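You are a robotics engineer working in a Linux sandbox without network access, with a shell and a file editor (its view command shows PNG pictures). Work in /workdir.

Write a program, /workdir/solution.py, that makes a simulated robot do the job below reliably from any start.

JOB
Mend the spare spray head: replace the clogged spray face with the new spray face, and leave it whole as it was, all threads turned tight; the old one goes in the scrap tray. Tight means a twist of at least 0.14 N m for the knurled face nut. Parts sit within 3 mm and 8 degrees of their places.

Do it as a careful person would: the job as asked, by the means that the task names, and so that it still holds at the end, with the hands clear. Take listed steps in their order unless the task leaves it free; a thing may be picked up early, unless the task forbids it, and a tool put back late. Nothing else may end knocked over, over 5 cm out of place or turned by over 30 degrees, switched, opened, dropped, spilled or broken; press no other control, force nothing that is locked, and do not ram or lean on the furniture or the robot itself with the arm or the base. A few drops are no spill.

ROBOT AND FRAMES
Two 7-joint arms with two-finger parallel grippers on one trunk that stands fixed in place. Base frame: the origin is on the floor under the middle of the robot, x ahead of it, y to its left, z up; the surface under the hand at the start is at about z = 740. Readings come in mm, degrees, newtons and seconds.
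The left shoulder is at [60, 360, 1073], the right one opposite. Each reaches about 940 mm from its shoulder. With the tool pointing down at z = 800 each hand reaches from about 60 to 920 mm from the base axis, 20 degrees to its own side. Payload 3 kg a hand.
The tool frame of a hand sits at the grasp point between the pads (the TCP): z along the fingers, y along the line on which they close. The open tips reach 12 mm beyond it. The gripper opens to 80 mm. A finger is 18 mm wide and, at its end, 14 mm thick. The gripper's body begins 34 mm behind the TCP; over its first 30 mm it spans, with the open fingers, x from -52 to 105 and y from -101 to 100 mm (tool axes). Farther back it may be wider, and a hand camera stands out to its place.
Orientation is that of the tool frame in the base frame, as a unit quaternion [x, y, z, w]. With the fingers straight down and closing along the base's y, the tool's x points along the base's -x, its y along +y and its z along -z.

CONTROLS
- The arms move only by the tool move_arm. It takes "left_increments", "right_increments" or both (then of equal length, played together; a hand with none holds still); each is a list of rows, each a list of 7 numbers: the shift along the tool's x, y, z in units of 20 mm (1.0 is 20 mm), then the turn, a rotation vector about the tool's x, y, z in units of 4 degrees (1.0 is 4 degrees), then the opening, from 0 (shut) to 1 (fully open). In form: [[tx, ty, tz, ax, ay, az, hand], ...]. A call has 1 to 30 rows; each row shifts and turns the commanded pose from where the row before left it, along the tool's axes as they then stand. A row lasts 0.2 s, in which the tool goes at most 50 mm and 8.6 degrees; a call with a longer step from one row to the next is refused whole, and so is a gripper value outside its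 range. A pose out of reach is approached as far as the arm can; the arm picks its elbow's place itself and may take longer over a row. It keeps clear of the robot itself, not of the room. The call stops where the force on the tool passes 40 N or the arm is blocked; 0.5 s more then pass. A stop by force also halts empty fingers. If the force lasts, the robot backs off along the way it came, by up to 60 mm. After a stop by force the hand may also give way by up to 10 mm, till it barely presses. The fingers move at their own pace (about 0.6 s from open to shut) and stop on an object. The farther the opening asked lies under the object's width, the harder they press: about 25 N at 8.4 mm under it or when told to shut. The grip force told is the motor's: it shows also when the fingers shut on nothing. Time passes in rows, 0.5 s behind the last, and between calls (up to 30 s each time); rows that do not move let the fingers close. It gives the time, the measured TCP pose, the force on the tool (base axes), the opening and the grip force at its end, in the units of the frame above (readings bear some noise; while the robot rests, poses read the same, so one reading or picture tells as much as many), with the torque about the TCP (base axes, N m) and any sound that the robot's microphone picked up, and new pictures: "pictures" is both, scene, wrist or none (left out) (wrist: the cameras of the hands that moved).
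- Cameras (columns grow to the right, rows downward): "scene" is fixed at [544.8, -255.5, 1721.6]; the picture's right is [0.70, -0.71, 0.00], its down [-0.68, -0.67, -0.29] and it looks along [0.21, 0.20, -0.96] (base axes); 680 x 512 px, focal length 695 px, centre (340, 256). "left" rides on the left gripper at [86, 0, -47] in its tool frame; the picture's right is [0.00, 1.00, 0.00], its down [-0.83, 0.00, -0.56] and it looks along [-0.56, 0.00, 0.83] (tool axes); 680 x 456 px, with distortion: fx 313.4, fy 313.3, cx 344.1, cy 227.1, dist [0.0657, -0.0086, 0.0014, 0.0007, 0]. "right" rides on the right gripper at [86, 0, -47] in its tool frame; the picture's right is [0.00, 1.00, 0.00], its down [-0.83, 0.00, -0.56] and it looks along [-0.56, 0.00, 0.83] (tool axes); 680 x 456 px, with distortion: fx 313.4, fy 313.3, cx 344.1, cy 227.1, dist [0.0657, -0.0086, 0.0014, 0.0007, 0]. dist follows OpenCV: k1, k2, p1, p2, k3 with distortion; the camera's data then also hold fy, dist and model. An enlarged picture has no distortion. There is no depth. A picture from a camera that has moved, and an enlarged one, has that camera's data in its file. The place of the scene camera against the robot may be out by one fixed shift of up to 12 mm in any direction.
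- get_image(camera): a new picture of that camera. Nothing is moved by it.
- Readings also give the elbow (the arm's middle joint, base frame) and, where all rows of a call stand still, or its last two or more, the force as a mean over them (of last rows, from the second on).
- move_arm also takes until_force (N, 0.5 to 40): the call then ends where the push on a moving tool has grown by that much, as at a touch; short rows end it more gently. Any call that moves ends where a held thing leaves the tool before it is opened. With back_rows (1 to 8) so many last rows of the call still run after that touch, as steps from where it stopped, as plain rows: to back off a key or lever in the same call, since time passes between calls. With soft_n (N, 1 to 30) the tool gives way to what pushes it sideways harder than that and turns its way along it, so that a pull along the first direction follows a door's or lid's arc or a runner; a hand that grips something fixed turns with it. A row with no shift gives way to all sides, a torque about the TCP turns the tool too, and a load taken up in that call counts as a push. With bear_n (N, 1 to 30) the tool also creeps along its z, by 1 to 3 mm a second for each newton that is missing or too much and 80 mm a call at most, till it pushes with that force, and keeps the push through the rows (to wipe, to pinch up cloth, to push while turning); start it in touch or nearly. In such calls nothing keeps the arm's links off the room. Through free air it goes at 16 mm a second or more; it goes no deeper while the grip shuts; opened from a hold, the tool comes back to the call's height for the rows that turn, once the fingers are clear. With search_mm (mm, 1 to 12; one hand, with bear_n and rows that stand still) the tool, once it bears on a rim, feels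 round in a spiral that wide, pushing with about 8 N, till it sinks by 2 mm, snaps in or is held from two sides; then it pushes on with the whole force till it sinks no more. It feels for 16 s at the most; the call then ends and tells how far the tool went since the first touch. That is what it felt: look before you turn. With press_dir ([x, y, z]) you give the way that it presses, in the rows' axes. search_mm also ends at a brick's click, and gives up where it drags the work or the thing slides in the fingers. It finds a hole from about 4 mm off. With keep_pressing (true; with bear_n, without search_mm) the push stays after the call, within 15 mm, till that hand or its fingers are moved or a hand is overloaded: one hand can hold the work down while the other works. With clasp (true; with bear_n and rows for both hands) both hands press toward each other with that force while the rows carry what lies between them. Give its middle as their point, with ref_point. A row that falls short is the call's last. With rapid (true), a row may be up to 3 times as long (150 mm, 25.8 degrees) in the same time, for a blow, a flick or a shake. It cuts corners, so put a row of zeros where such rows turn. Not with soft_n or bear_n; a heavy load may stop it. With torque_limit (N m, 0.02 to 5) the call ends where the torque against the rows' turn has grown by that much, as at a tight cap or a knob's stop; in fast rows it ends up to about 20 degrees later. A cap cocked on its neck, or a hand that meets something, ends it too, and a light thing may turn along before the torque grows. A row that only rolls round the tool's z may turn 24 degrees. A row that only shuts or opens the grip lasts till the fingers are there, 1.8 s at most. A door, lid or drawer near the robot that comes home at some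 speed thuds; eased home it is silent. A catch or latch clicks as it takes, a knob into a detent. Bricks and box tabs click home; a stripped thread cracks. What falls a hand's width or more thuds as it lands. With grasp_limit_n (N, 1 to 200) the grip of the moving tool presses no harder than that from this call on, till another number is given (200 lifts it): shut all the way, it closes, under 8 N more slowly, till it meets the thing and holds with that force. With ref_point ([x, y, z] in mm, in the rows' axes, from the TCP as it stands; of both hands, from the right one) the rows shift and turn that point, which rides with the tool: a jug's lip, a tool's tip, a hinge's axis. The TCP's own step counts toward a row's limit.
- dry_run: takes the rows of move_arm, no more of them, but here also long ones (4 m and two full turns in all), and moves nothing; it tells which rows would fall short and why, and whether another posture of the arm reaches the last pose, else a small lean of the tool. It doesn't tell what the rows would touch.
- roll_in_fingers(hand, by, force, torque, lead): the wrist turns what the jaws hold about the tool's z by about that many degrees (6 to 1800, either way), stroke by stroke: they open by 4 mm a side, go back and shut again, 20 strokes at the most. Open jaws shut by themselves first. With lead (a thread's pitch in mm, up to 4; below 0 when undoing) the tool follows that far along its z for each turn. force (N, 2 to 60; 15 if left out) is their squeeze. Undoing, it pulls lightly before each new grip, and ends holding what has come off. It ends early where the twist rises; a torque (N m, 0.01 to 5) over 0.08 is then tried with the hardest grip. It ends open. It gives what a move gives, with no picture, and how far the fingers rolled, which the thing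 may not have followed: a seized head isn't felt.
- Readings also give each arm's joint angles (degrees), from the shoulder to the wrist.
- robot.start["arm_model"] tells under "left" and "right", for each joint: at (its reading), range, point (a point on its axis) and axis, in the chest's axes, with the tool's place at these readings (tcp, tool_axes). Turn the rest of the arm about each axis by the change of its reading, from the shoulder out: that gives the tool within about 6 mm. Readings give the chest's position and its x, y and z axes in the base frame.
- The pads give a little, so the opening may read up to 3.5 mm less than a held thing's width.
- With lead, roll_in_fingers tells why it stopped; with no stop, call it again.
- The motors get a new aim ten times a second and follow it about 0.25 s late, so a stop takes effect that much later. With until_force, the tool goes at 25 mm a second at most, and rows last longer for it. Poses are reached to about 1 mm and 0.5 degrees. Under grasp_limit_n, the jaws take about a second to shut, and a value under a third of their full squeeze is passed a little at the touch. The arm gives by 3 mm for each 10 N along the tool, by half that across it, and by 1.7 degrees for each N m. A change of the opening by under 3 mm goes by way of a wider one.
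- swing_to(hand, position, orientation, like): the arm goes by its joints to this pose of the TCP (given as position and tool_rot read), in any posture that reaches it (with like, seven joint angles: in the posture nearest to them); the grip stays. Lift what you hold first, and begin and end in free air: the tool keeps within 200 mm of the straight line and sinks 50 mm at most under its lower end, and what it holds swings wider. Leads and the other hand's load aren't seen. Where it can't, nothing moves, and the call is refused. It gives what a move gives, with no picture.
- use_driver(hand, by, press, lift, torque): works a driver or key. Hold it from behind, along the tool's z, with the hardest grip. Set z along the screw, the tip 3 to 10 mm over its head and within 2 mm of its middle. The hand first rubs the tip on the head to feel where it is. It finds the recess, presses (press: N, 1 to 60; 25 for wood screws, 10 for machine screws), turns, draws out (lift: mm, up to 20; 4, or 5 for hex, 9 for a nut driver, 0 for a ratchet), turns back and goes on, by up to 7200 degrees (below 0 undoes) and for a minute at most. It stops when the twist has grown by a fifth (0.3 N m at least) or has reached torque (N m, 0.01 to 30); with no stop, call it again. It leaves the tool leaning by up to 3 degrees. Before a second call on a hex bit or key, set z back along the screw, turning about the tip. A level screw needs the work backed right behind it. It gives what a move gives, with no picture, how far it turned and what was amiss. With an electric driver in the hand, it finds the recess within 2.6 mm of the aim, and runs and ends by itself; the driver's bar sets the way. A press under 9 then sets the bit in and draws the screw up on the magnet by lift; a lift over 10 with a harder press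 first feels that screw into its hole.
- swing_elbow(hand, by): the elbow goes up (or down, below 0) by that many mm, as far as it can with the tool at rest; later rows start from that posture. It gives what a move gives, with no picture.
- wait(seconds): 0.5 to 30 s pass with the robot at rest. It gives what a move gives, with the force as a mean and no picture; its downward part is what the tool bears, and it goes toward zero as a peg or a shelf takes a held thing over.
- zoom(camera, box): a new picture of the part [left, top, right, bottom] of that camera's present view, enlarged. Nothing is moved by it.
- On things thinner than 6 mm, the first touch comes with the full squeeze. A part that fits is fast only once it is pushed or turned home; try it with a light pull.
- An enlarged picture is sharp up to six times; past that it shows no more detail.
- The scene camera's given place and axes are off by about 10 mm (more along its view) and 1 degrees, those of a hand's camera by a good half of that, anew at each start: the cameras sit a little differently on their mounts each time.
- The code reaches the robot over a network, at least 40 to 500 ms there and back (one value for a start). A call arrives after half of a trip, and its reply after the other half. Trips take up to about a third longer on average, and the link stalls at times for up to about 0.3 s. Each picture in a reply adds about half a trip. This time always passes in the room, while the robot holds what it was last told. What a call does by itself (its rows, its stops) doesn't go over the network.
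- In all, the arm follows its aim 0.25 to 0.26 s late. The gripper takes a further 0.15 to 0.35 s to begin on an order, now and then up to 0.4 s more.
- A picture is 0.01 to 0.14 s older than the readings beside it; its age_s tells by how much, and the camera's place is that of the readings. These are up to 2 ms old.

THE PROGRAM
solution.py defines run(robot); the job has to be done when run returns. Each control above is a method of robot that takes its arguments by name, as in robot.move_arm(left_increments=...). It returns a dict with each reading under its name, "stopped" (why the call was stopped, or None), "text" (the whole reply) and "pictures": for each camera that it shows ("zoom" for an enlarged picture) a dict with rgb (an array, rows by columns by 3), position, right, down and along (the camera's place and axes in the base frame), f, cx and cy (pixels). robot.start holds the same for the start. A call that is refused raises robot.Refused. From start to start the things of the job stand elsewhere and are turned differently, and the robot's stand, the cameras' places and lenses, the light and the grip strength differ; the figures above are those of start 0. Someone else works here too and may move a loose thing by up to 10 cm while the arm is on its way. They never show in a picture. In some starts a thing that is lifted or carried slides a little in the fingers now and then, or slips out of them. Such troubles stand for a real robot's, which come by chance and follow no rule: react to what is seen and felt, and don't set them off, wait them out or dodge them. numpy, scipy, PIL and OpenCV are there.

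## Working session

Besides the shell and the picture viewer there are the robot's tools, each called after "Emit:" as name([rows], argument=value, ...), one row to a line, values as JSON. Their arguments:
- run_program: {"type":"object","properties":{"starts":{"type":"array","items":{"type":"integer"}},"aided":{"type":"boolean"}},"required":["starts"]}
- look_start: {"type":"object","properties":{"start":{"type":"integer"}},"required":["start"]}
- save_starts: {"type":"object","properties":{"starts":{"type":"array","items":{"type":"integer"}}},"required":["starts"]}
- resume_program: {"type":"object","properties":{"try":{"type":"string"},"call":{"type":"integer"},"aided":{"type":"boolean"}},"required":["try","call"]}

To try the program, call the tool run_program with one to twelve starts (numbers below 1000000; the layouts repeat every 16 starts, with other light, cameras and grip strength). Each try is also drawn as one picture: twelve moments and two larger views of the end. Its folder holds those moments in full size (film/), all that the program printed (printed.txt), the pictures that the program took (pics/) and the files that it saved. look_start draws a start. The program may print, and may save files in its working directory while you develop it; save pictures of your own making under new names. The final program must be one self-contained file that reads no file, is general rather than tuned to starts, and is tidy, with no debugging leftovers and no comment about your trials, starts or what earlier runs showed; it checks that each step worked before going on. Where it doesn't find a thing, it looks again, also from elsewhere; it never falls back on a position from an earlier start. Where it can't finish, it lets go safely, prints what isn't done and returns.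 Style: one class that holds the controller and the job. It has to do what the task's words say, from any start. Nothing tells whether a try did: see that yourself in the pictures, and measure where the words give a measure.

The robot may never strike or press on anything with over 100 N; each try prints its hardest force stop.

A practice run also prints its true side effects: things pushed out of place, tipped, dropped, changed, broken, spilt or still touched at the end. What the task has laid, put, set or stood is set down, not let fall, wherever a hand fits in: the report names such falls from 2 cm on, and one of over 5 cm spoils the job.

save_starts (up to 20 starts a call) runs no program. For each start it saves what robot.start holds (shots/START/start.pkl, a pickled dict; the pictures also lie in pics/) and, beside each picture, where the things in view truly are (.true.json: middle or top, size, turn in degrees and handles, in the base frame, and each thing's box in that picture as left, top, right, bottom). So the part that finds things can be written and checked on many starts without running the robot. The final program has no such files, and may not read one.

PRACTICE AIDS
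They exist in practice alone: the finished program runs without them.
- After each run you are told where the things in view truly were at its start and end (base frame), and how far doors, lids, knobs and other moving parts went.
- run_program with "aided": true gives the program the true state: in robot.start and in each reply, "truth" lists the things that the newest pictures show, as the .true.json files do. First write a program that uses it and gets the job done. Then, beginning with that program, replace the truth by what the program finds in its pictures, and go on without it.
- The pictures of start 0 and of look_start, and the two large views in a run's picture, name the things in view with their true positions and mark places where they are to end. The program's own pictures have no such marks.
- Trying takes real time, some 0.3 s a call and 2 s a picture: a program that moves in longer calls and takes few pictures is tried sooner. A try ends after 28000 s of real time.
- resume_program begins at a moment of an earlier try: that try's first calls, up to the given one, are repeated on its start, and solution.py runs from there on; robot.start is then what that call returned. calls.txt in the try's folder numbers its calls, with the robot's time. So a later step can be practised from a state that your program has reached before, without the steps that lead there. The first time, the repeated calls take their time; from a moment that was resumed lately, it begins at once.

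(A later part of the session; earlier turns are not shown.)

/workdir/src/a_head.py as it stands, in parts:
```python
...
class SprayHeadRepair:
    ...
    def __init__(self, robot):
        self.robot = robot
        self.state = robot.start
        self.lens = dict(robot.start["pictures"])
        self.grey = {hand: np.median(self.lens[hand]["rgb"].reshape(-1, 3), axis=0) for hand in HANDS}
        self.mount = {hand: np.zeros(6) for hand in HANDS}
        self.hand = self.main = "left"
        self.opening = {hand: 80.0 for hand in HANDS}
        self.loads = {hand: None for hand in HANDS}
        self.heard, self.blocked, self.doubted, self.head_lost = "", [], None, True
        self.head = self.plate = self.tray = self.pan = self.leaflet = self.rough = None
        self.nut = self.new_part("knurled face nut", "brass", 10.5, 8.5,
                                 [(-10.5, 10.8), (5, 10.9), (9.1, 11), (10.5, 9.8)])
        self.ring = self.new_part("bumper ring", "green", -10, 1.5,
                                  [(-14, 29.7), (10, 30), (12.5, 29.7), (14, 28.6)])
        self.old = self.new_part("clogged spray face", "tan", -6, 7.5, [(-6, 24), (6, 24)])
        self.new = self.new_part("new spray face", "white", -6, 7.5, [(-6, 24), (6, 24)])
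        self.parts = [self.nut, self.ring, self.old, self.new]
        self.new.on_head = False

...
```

```bash
cd /workdir; for s in 16 19 20 21 23 25 26 27 29 30 31; do echo == $s; sed -n '/> run_nut_down/,$p' runs/015_start$s/printed.txt | grep -E "n(10|6|15) [lr]|tighten" | grep -v " o3[56]\.\| o79\| o80" | tail -n +7 | awk '{ $7="";$5=""; print }' | sed 's/j[-0-9,]* el[0-9]*//; s/ (.* hand): the torque grew by the amount asked; the commanded pose is now the measured one/ TQ/; s/knurled f//' | cut -c1-140; done
```

```text
== 16
. t411 n10 r  e0.2,0.1,-49  Tz-0.01 o21.4 g33.2  [683, -65, 842]y98t0
. t419 n10 r  e0.4,0.2,-50  Tz0.02 o21.2 g32.6  [682, -65, 841]y-143t0
. t428 n10 r  e0.3,-0.1,-49  Tz-0.13 o21.1 g33.0  stopped in row 10 TQ [682, -65, 840]y-21t0
. t437 n15 r  e0.0,-0.2,-175  Tz-0.05 o21.3 g33.3  stopped in row 3 TQ [682, -65, 840]y-27t0
> tighten     
. t445 n10 r  e-0.2,0.2,41  Tz0.26 o21.0 g33.3  [682, -65, 840]y-34t0
. t449 n6 r  e-0.4,0.2,70  Tz-0.1 o21.2 g32.8  stopped in row 2 TQ [682, -65, 840]y-34t0
== 19
. t444 n10 l  e0.1,-0.2,170  Tz-0.01 o20.9 g32.0  [720, 56, 842]y-56t0
. t453 n10 l  e0.1,-0.2,170  Tz-0.02 o21.0 g32.0  [720, 56, 841]y64t0
. t462 n10 l  e0.2,-0.2,173  Tz-0.09 o20.9 g33.0  stopped in row 10 TQ [720, 56, 840]y-174t0
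. t470 n15 l  e0.3,-0.0,43  Tz-0.15 o21.1 g32.1  stopped in row 3 TQ [720, 56, 840]y179t0
> tighten     
. t479 n10 l  e0.2,0.1,-99  Tz0.25 o21.2 g32.8  [720, 56, 840]y170t0
. t485 n6 l  e0.3,0.2,-71  Tz-0.04 o21.2 g33.0  stopped in row 2 TQ [720, 56, 840]y170t0
== 20
. t390 n10 l  e-0.0,-0.3,179  Tz0.01 o21.0 g23.9  [739, 165, 842]y-16t0
. t397 n10 l  e-0.0,-0.2,179  Tz-0.03 o21.0 g23.8  [739, 165, 841]y104t0
. t405 n10 l  e0.0,-0.5,-179  Tz-0.08 o20.8 g23.9  stopped in row 10 TQ [739, 166, 840]y-134t0
. t411 n15 l  e0.1,-0.1,54  Tz-0.09 o21.4 g24.0  stopped in row 3 TQ [739, 166, 840]y-140t0
> tighten     
. t419 n10 l  e0.2,-0.0,-90  Tz0.09 o21.5 g24.0  [739, 166, 840]y-142t0
. t425 n6 l  e0.2,-0.1,-67  Tz-0.06 o21.1 g23.9  stopped in row 4 TQ [739, 166, 840]y-142t0
== 21
. t529 n10 l  e-0.1,0.2,169  Tz0.0 o21.4 g28.8  [675, 56, 842]y23t0
. t540 n10 l  e-0.1,0.0,168  Tz-0.02 o21.4 g28.7  [675, 56, 841]y143t0
. t549 n10 l  e0.0,0.1,168  Tz-0.05 o21.4 g29.1  [675, 56, 840]y-92t0
. t556 n10 l  e-0.2,0.2,39  Tz-0.01 o21.4 g28.6  stopped in row 2 TQ [675, 56, 840]y-105t0
. t563 n15 l  e-0.0,0.1,28  Tz-0.09 o21.3 g28.8  stopped in row 8 TQ [675, 56, 840]y-106t0
> tighten     
. t571 n10 l  e0.0,0.0,-101  Tz0.26 o21.2 g28.4  [675, 56, 840]y-110t0
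. t577 n6 l  e-0.0,0.2,-83  Tz0.1 o21.6 g29.0  [675, 56, 840]y-110t0
. t584 n10 l  e0.1,-0.1,-101  Tz0.15 o21.5 g29.5  [675, 56, 840]y-110t0
. t590 n6 l  e-0.2,-0.0,-77  Tz-0.11 o21.4 g29.1  stopped in row 4 TQ [675, 56, 840]y-111t0
== 23
. t422 n10 l  e0.1,0.1,174  Tz-0.06 o21.0 g32.3  [747, 99, 842]y7t0
. t431 n10 l  e0.0,0.1,175  Tz-0.04 o21.1 g32.0  [747, 99, 841]y128t0
. t440 n10 l  e0.0,0.2,174  Tz0.11 o21.1 g32.4  stopped in row 10 TQ [747, 99, 840]y-112t0
. t449 n15 l  e0.2,-0.2,46  Tz-0.15 o20.9 g31.7  stopped in row 4 TQ [747, 99, 840]y-119t0
> tighten     
. t459 n10 l  e0.0,0.0,-95  Tz0.24 o21.3 g31.8  [747, 99, 840]y-129t0
. t466 n6 l  e-0.2,0.1,-67  Tz-0.11 o21.5 g32.0  stopped in row 2 TQ [747, 99, 840]y-129t0
== 25
. t619 n10 r  e0.0,0.0,-47  Tz0.05 o21.3 g30.9  [698, -5, 842]y118t0
. t628 n10 r  e-0.1,-0.2,-46  Tz0.02 o21.0 g30.8  [698, -5, 841]y-122t0
. t637 n10 r  e0.0,-0.3,-46  Tz-0.08 o21.2 g31.2  stopped in row 10 TQ [698, -5, 840]y-1t0
. t643 n15 r  e0.1,-0.3,-174  Tz-0.16 o21.1 g31.2  stopped in row 3 TQ [698, -5, 840]y-8t0
> tighten     
. t651 n10 r  e0.4,-0.3,44  Tz0.02 o21.5 g31.4  [698, -5, 840]y-15t0
. t657 n6 r  e0.1,-0.5,62  Tz0.09 o21.1 g29.7  [698, -5, 840]y-15t0
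. t664 n10 r  e0.1,-0.2,44  Tz0.06 o21.5 g30.8  [698, -5, 840]y-15t0
. t670 n6 r  e0.2,-0.1,62  Tz0.07 o20.9 g29.8  [698, -5, 840]y-15t0
. t676 n10 r  e0.5,-0.3,45  Tz0.06 o21.5 g31.2  [698, -5, 840]y-15t0
. t681 n6 r  e0.3,-0.2,62  Tz0.12 o21.2 g29.7  [698, -5, 840]y-15t0
. t688 n10 r  e0.2,-0.2,44  Tz-0.01 o21.6 g30.8  [698, -5, 840]y-16t0
. t694 n6 r  e0.2,-0.1,62  Tz0.07 o20.9 g29.4  [698, -5, 840]y-16t0
== 26
. t444 n10 l  e-0.0,-0.1,178  Tz0.0 o20.7 g33.8  [781, 136, 842]y42t0
. t451 n10 l  e0.0,0.0,177  Tz-0.07 o21.1 g34.1  [781, 136, 841]y163t0
. t459 n10 l  e0.1,0.3,177  Tz0.04 o21.2 g33.9  [781, 136, 840]y-77t0
. t465 n10 l  e-0.5,0.2,54  Tz0.09 o21.6 g34.4  stopped in row 2 TQ [781, 136, 840]y-99t0
. t470 n15 l  e-0.2,0.1,56  Tz-0.04 o21.1 g33.7  stopped in row 3 TQ [781, 136, 840]y-98t0
> tighten     
. t477 n10 l  e-0.5,0.0,-92  Tz0.27 o21.3 g33.7  [780, 136, 840]y-99t0
. t482 n6 l  e0.1,0.1,-64  Tz-0.13 o21.2 g33.6  stopped in row 3 TQ [780, 136, 840]y-99t0
== 27
. t388 n10 l  e0.1,-0.0,172  Tz-0.03 o21.4 g30.4  [679, 88, 842]y-13t0
. t399 n10 l  e0.0,0.3,171  Tz-0.04 o21.6 g30.0  [679, 88, 841]y106t0
. t409 n10 l  e0.1,-0.4,173  Tz-0.12 o21.4 g30.9  stopped in row 10 TQ [679, 88, 840]y-132t0
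. t415 n15 l  e0.2,-0.2,47  Tz-0.11 o21.5 g30.8  stopped in row 3 TQ [679, 88, 840]y-138t0
> tighten     
. t424 n10 l  e0.2,-0.0,-98  Tz0.24 o21.1 g28.9  [679, 88, 840]y-142t0
. t428 n6 l  e0.2,0.1,-69  Tz-0.11 o21.0 g30.7  stopped in row 2 TQ [679, 88, 840]y-143t0
== 29
. t475 n10 r  e-0.2,-0.2,-47  Tz-0.04 o21.0 g32.1  [641, -48, 842]y-152t0
. t486 n10 r  e0.3,0.1,-48  Tz0.01 o21.1 g32.8  [641, -48, 841]y-33t0
. t495 n10 r  e0.1,-0.0,-45  Tz-0.1 o20.8 g31.7  stopped in row 10 TQ [641, -48, 840]y89t0
. t504 n15 r  e0.1,-0.5,-173  Tz-0.14 o21.5 g32.7  stopped in row 3 TQ [641, -48, 840]y84t0
> tighten     
. t514 n10 r  e-0.1,-0.1,44  Tz0.15 o21.0 g34.3  [641, -48, 840]y75t0
. t525 n6 r  e0.0,0.0,62  Tz0.06 o20.9 g31.7  [641, -48, 840]y75t0
. t533 n10 r  e0.0,0.0,43  Tz0.14 o21.2 g32.7  [641, -48, 840]y75t0
. t540 n6 r  e0.2,0.1,61  Tz0.12 o21.2 g31.0  [641, -48, 840]y75t0
. t549 n10 r  e-0.0,0.1,43  Tz0.1 o21.1 g33.0  [641, -48, 840]y74t0
. t555 n6 r  e-0.1,0.1,61  Tz0.09 o20.9 g30.8  [641, -48, 840]y74t0
. t565 n10 r  e0.0,0.0,43  Tz0.03 o21.5 g32.4  [641, -48, 840]y74t0
. t572 n6 r  e0.0,0.2,61  Tz0.12 o21.2 g31.7  [641, -48, 840]y73t0
== 30
. t507 n10 l  e-0.1,-0.5,167  Tz-0.02 o21.2 g23.1  [663, 45, 842]y-3t0
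. t518 n10 l  e0.2,-0.4,167  Tz-0.03 o21.3 g22.6  [663, 45, 841]y120t0
. t526 n10 l  e0.2,-0.3,167  Tz-0.04 o21.3 g23.2  [663, 45, 840]y-117t0
. t535 n10 l  e0.2,-0.1,23  Tz0.17 o21.4 g23.2  stopped in row 3 TQ [663, 45, 840]y-138t0
. t543 n15 l  e0.2,-0.2,25  Tz-0.05 o21.2 g23.0  stopped in row 8 TQ [663, 45, 840]y-140t0
> tighten     
. t551 n10 l  e0.1,-0.1,-102  Tz0.13 o21.5 g23.0  [663, 45, 840]y-141t0
. t559 n6 l  e0.1,-0.1,-84  Tz0.12 o21.4 g22.9  [663, 45, 840]y-141t0
. t566 n10 l  e0.0,0.0,-103  Tz0.06 o21.6 g22.6  [663, 45, 840]y-141t0
. t573 n6 l  e0.2,0.0,-84  Tz0.03 o21.4 g22.7  [663, 45, 840]y-141t0
. t581 n10 l  e0.0,0.0,-103  Tz0.19 o21.3 g22.8  [663, 45, 840]y-143t0
. t590 n6 l  e0.2,-0.1,-85  Tz0.09 o22.0 g22.8  [663, 45, 840]y-143t0
. t597 n10 l  e0.4,-0.1,-103  Tz0.15 o21.3 g23.4  [663, 45, 840]y-143t0
. t603 n6 l  e0.3,0.0,-84  Tz0.06 o21.6 g23.7  [663, 45, 840]y-144t0
== 31
. t414 n10 l  e0.1,-0.1,174  Tz-0.03 o20.9 g37.4  [585, 155, 842]y-52t0
. t424 n10 l  e0.1,-0.2,174  Tz-0.05 o21.2 g37.1  [585, 155, 841]y69t0
. t433 n10 l  e0.1,-0.2,175  Tz-0.06 o21.0 g37.1  stopped in row 10 TQ [585, 155, 840]y-170t0
. t442 n15 l  e0.2,0.1,49  Tz-0.1 o20.8 g37.0  stopped in row 3 TQ [585, 155, 840]y-175t0
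> tighten     
. t451 n10 l  e0.3,-0.0,-96  Tz0.16 o21.3 g37.4  [584, 155, 840]y177t0
. t460 n6 l  e0.3,0.0,-79  Tz0.07 o21.0 g36.8  [584, 155, 840]y177t0
. t469 n10 l  e0.2,0.1,-96  Tz0.09 o21.5 g37.2  [584, 155, 840]y176t0
. t475 n6 l  e0.2,0.0,-78  Tz0.11 o21.1 g37.0  [584, 155, 840]y176t0
. t483 n10 l  e0.2,0.2,-96  Tz0.14 o21.4 g37.3  [584, 155, 840]y176t0
. t489 n6 l  e0.1,0.1,-67  Tz-0.12 o21.5 g36.9  stopped in row 2 TQ [584, 155, 840]y176t0
```

```bash
cd /workdir && for s in 16 19 20 21 23 25 26 27 29 30 31; do echo == $s; grep -E "Trying|Stopped|MOVED|While|Traceback|SWING|since the first touch|heard" runs/015_start$s/printed.txt | cut -c1-200; done
```

```text
== 16
  . t180 n1 r 683.2,-65.8,821.8 e0.2,0.2,26 F-1.5,0.8,0.1 Tz0.01 o57.3 g33.1 j15,93,-14,45,8 el1244 heard: pop 
   . t285 n3 r 683.9,-65.3,821.6 e0.3,-0.3,25 F-1.1,-0.1,3.6 Tz-0.04 o58.1 g32.8 j10,93,-10,44,6 el1244 the right tool went since the first touch: [-0.1, 0.3, -0.8] | heard: snap | stopped in row 3 (r
   . t315 n3 r 683.4,-65.4,854.9 e1.1,-5.9,-170 F2.6,0.5,7.1 Tz0.04 o21.2 g32.9 j37,97,-39,45,-142 el1251 the right tool went since the first touch: [1.0, 0.3, -0.9] | stopped in row 3 (right hand): i
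Trying again: the knurled face nut does not go onto the head.
== 19
 . t192 n5 l 720.2,55.2,832.0 e-0.2,0.2,-24 F0.2,1.0,-0.6 Tz0.02 o59.2 g33.8 j5,81,-5,50,3 el1221 heard: pop bumper ri[720, 55, 830]y-112t0
Trying again: the fingers met something at the new spray face.
   . t322 n3 l 721.4,55.6,832.0 e0.1,-0.0,-25 F-0.1,0.0,6.9 Tz0.01 o46.4 g31.3 j2,81,-2,50,1 el1220 the left tool went since the first touch: [0.3, -0.8, -0.5] new spray[721, 56, 824]y174t0
  . t352 n10 l 720.4,56.0,821.4 e0.0,0.2,-25 F-1.6,0.3,-1.9 Tz0.0 o57.8 g32.5 j3,81,-3,50,2 el1214 heard: snap | stopped in row 10 (left hand): the force on the tool changed by as much as was asked; t
   . t382 n3 l 720.5,56.9,854.3 e0.3,-0.0,50 F-1.4,1.6,6.6 Tz0.01 o21.0 g33.3 j-10,82,9,53,70 el1229 the left tool went since the first touch: [-0.3, 0.9, -4.4] | stopped in row 3 (left hand): it sank
== 20
 . t172 n5 l 739.6,165.4,832.0 e0.2,-0.1,-16 F0.5,0.9,-0.1 Tz-0.02 o59.0 g23.7 j0,88,-0,47,0 el1238 heard: pop bumper ri[739, 165, 830]y-83t0
Trying again: the clogged spray face has left the fingers.
   . t302 n3 l 738.9,165.7,821.8 e0.0,0.3,-16 F-1.9,0.3,4.5 Tz-0.02 o57.2 g24.1 j1,88,-1,47,0 el1234 the left tool went since the first touch: [-1.8, -0.6, -10.4] | heard: snap | stopped in row 3 (lef
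   . t332 n3 l 739.0,165.1,855.0 e0.3,0.0,59 F-0.3,-0.2,6.0 Tz0.0 o21.1 g24.2 j-12,88,11,50,69 el1245 the left tool went since the first touch: [-1.1, -0.2, -4.9] | stopped in row 3 (left hand): it sa
== 21
 . t193 n5 l 673.8,56.5,832.2 e0.1,0.1,-26 F0.0,-0.6,0.1 Tz0.05 o58.8 g29.0 j1,94,-1,44,1 el1257 heard: pop bumper ri[674, 56, 831]y-80t0
Trying again: the clogged spray face has left the fingers.
   MOVED bumper ring [520.0, 20.0, 754.0] [552.0, 68.0, 757.0] 2.0 tilt 2
    MOVED bumper ring [552.0, 68.0, 757.0] [559.0, 75.0, 754.0] -1.0 tilt 0
      MOVED bumper ring [559.0, 75.0, 754.0] [562.0, 80.0, 754.0] 0.0 tilt 0
Trying again: the bumper ring has left the fingers.
  . t437 n10 l 675.4,55.8,821.1 e-0.1,0.1,-26 F0.7,-0.5,-0.5 Tz0.01 o58.5 g28.6 j8,94,-8,44,4 el1251 heard: snap | stopped in row 10 (left hand): the force on the tool changed by as much as was asked;
== 23
 . t194 n5 l 746.2,99.2,832.1 e-0.3,0.2,-21 F-0.6,-0.3,-0.2 Tz0.02 o57.9 g31.7 j3,79,-2,52,1 el1212 heard: pop bumper ri[747, 99, 831]y-123t0
   . t325 n3 l 746.2,99.0,821.2 e-0.0,-0.2,-21 F-2.4,0.1,4.4 Tz0.02 o57.5 g31.4 j-8,79,8,50,-4 el1208 the left tool went since the first touch: [-1.8, 0.0, -10.6] | heard: snap | stopped in row 3 (lef
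   . t357 n3 l 746.7,98.9,855.0 e-0.1,-0.3,54 F-1.1,0.7,6.2 Tz-0.02 o20.9 g31.8 j-22,79,21,55,64 el1219 the left tool went since the first touch: [-1.4, 0.0, -4.9] | stopped in row 3 (left hand): it s
== 25
 . t188 n5 r 697.4,-5.1,829.5 e-0.3,0.1,29 F1.5,-2.3,-2.5 Tz0.04 o59.2 g31.2 j13,80,-13,52,7 el1212 heard: pop bumper ri[698, -4, 828]y-64t0
Trying again: the bumper ring has left the fingers.
  . t314 n11 r 696.6,-2.6,890.2 e0.1,-0.4,28 F-0.1,-0.1,-1.3 Tz0.01 o5.3 g0.0 j12,81,-10,56,6 el1243 heard: thud | stopped in row 11 (right hand): the held thing left the tool; the commanded pose is n
Trying again: the new spray face has left the fingers.
   . t441 n3 r 698.0,-5.3,822.3 e0.3,-0.1,29 F-1.2,0.1,2.4 Tz-0.04 o58.7 g30.5 j-4,80,4,50,-2 el1211 the right tool went since the first touch: [-0.5, 0.2, -0.7] | heard: snap | stopped in row 3 (righ
Trying again: the knurled face nut has left the fingers.
Trying again: the knurled face nut has left the fingers.
Stopped: the nut does not get tight. Not done: turn the nut tight.
== 26
 . t187 n5 l 779.9,135.7,831.9 e0.3,0.2,-17 F0.1,-0.3,-0.9 Tz0.01 o58.9 g34.1 j1,70,-1,56,1 el1190 heard: pop bumper ri[780, 136, 830]y-78t0
   . t315 n3 l 780.5,135.6,823.0 e0.8,0.6,-17 F-1.3,1.1,4.9 Tz0.02 o58.6 g34.0 j2,69,-3,56,1 el1184 the left tool went since the first touch: [-1.5, -0.4, -20.8] | stopped in row 3 (left hand): it san
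Trying again: the bumper ring does not go onto the head.
   . t362 n3 l 779.7,136.2,821.2 e-0.0,-0.1,-17 F-1.6,0.6,3.5 Tz0.02 o57.2 g33.6 j2,71,-2,54,1 el1189 the left tool went since the first touch: [-0.3, 0.3, -0.7] | heard: snap | stopped in row 3 (left
== 27
 . t182 n5 l 679.7,87.4,830.8 e0.2,0.1,-24 F0.5,0.0,-0.6 Tz-0.03 o59.3 g30.3 j4,97,-4,43,2 el1262 heard: pop bumper ri[679, 88, 829]y-84t0
   . t304 n3 l 679.1,87.6,821.4 e0.2,0.1,-24 F-1.8,-0.6,4.1 Tz0.01 o58.9 g30.7 j7,97,-7,43,4 el1257 the left tool went since the first touch: [-0.7, -0.2, -9.6] | heard: snap | stopped in row 3 (left 
== 29
 . t212 n5 r 640.7,-47.8,831.7 e0.1,0.1,28 F-0.2,-0.2,0.6 Tz0.01 o57.9 g33.2 j19,101,-18,43,10 el1270 heard: pop bumper ri[641, -48, 830]y-52t0
   . t347 n3 r 640.5,-48.1,821.9 e-0.4,0.6,28 F-1.9,-0.9,4.2 Tz0.05 o58.5 g33.1 j16,101,-15,42,9 el1264 the right tool went since the first touch: [-1.6, -0.9, -10.3] | heard: snap | stopped in row 3 
Trying again: the knurled face nut has left the fingers.
Stopped: the nut does not get tight. Not done: turn the nut tight.
== 30
 . t212 n5 l 663.1,45.3,832.1 e0.1,-0.2,-28 F-0.1,-0.1,0.1 Tz-0.03 o58.5 g22.9 j1,96,-2,43,1 el1262 heard: pop bumper ri[663, 45, 831]y-109t0
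   . t354 n3 l 663.7,43.9,823.4 e0.9,1.3,-27 F-0.8,1.0,3.3 Tz0.0 o59.2 g23.0 j-7,94,7,46,-4 el1248 the left tool went since the first touch: [-0.5, 0.8, -19.9] | stopped in row 3 (left hand): it sank 
Trying again: the bumper ring does not go onto the head.
   . t410 n3 l 663.6,44.4,821.6 e-0.3,-0.3,-28 F-1.0,1.6,3.5 Tz-0.01 o59.2 g23.0 j-9,96,9,42,-5 el1256 the left tool went since the first touch: [-0.8, 1.0, -9.9] | heard: snap | stopped in row 3 (lef
Stopped: the nut does not get tight. Not done: turn the nut tight.
== 31
 . t208 n5 l 584.1,154.8,832.0 e-0.2,-0.2,-21 F0.9,-0.5,-1.0 Tz0.0 o58.9 g37.1 j-4,125,4,30,-2 el1328 heard: pop bumper ri[585, 155, 830]y-85t0
   . t313 n3 l 584.8,154.6,821.5 e-0.2,-0.4,-22 F-2.0,0.4,4.6 Tz0.0 o58.9 g37.3 j1,124,-1,29,0 el1320 the left tool went since the first touch: [-0.9, 0.2, -9.6] | heard: snap | stopped in row 3 (left
   . t348 n3 l 584.9,155.4,854.3 e-0.2,0.2,53 F0.6,0.9,6.3 Tz0.04 o21.1 g37.1 j-9,124,6,34,70 el1336 the left tool went since the first touch: [-0.7, 1.2, -4.9] | stopped in row 3 (left hand): it sank
```

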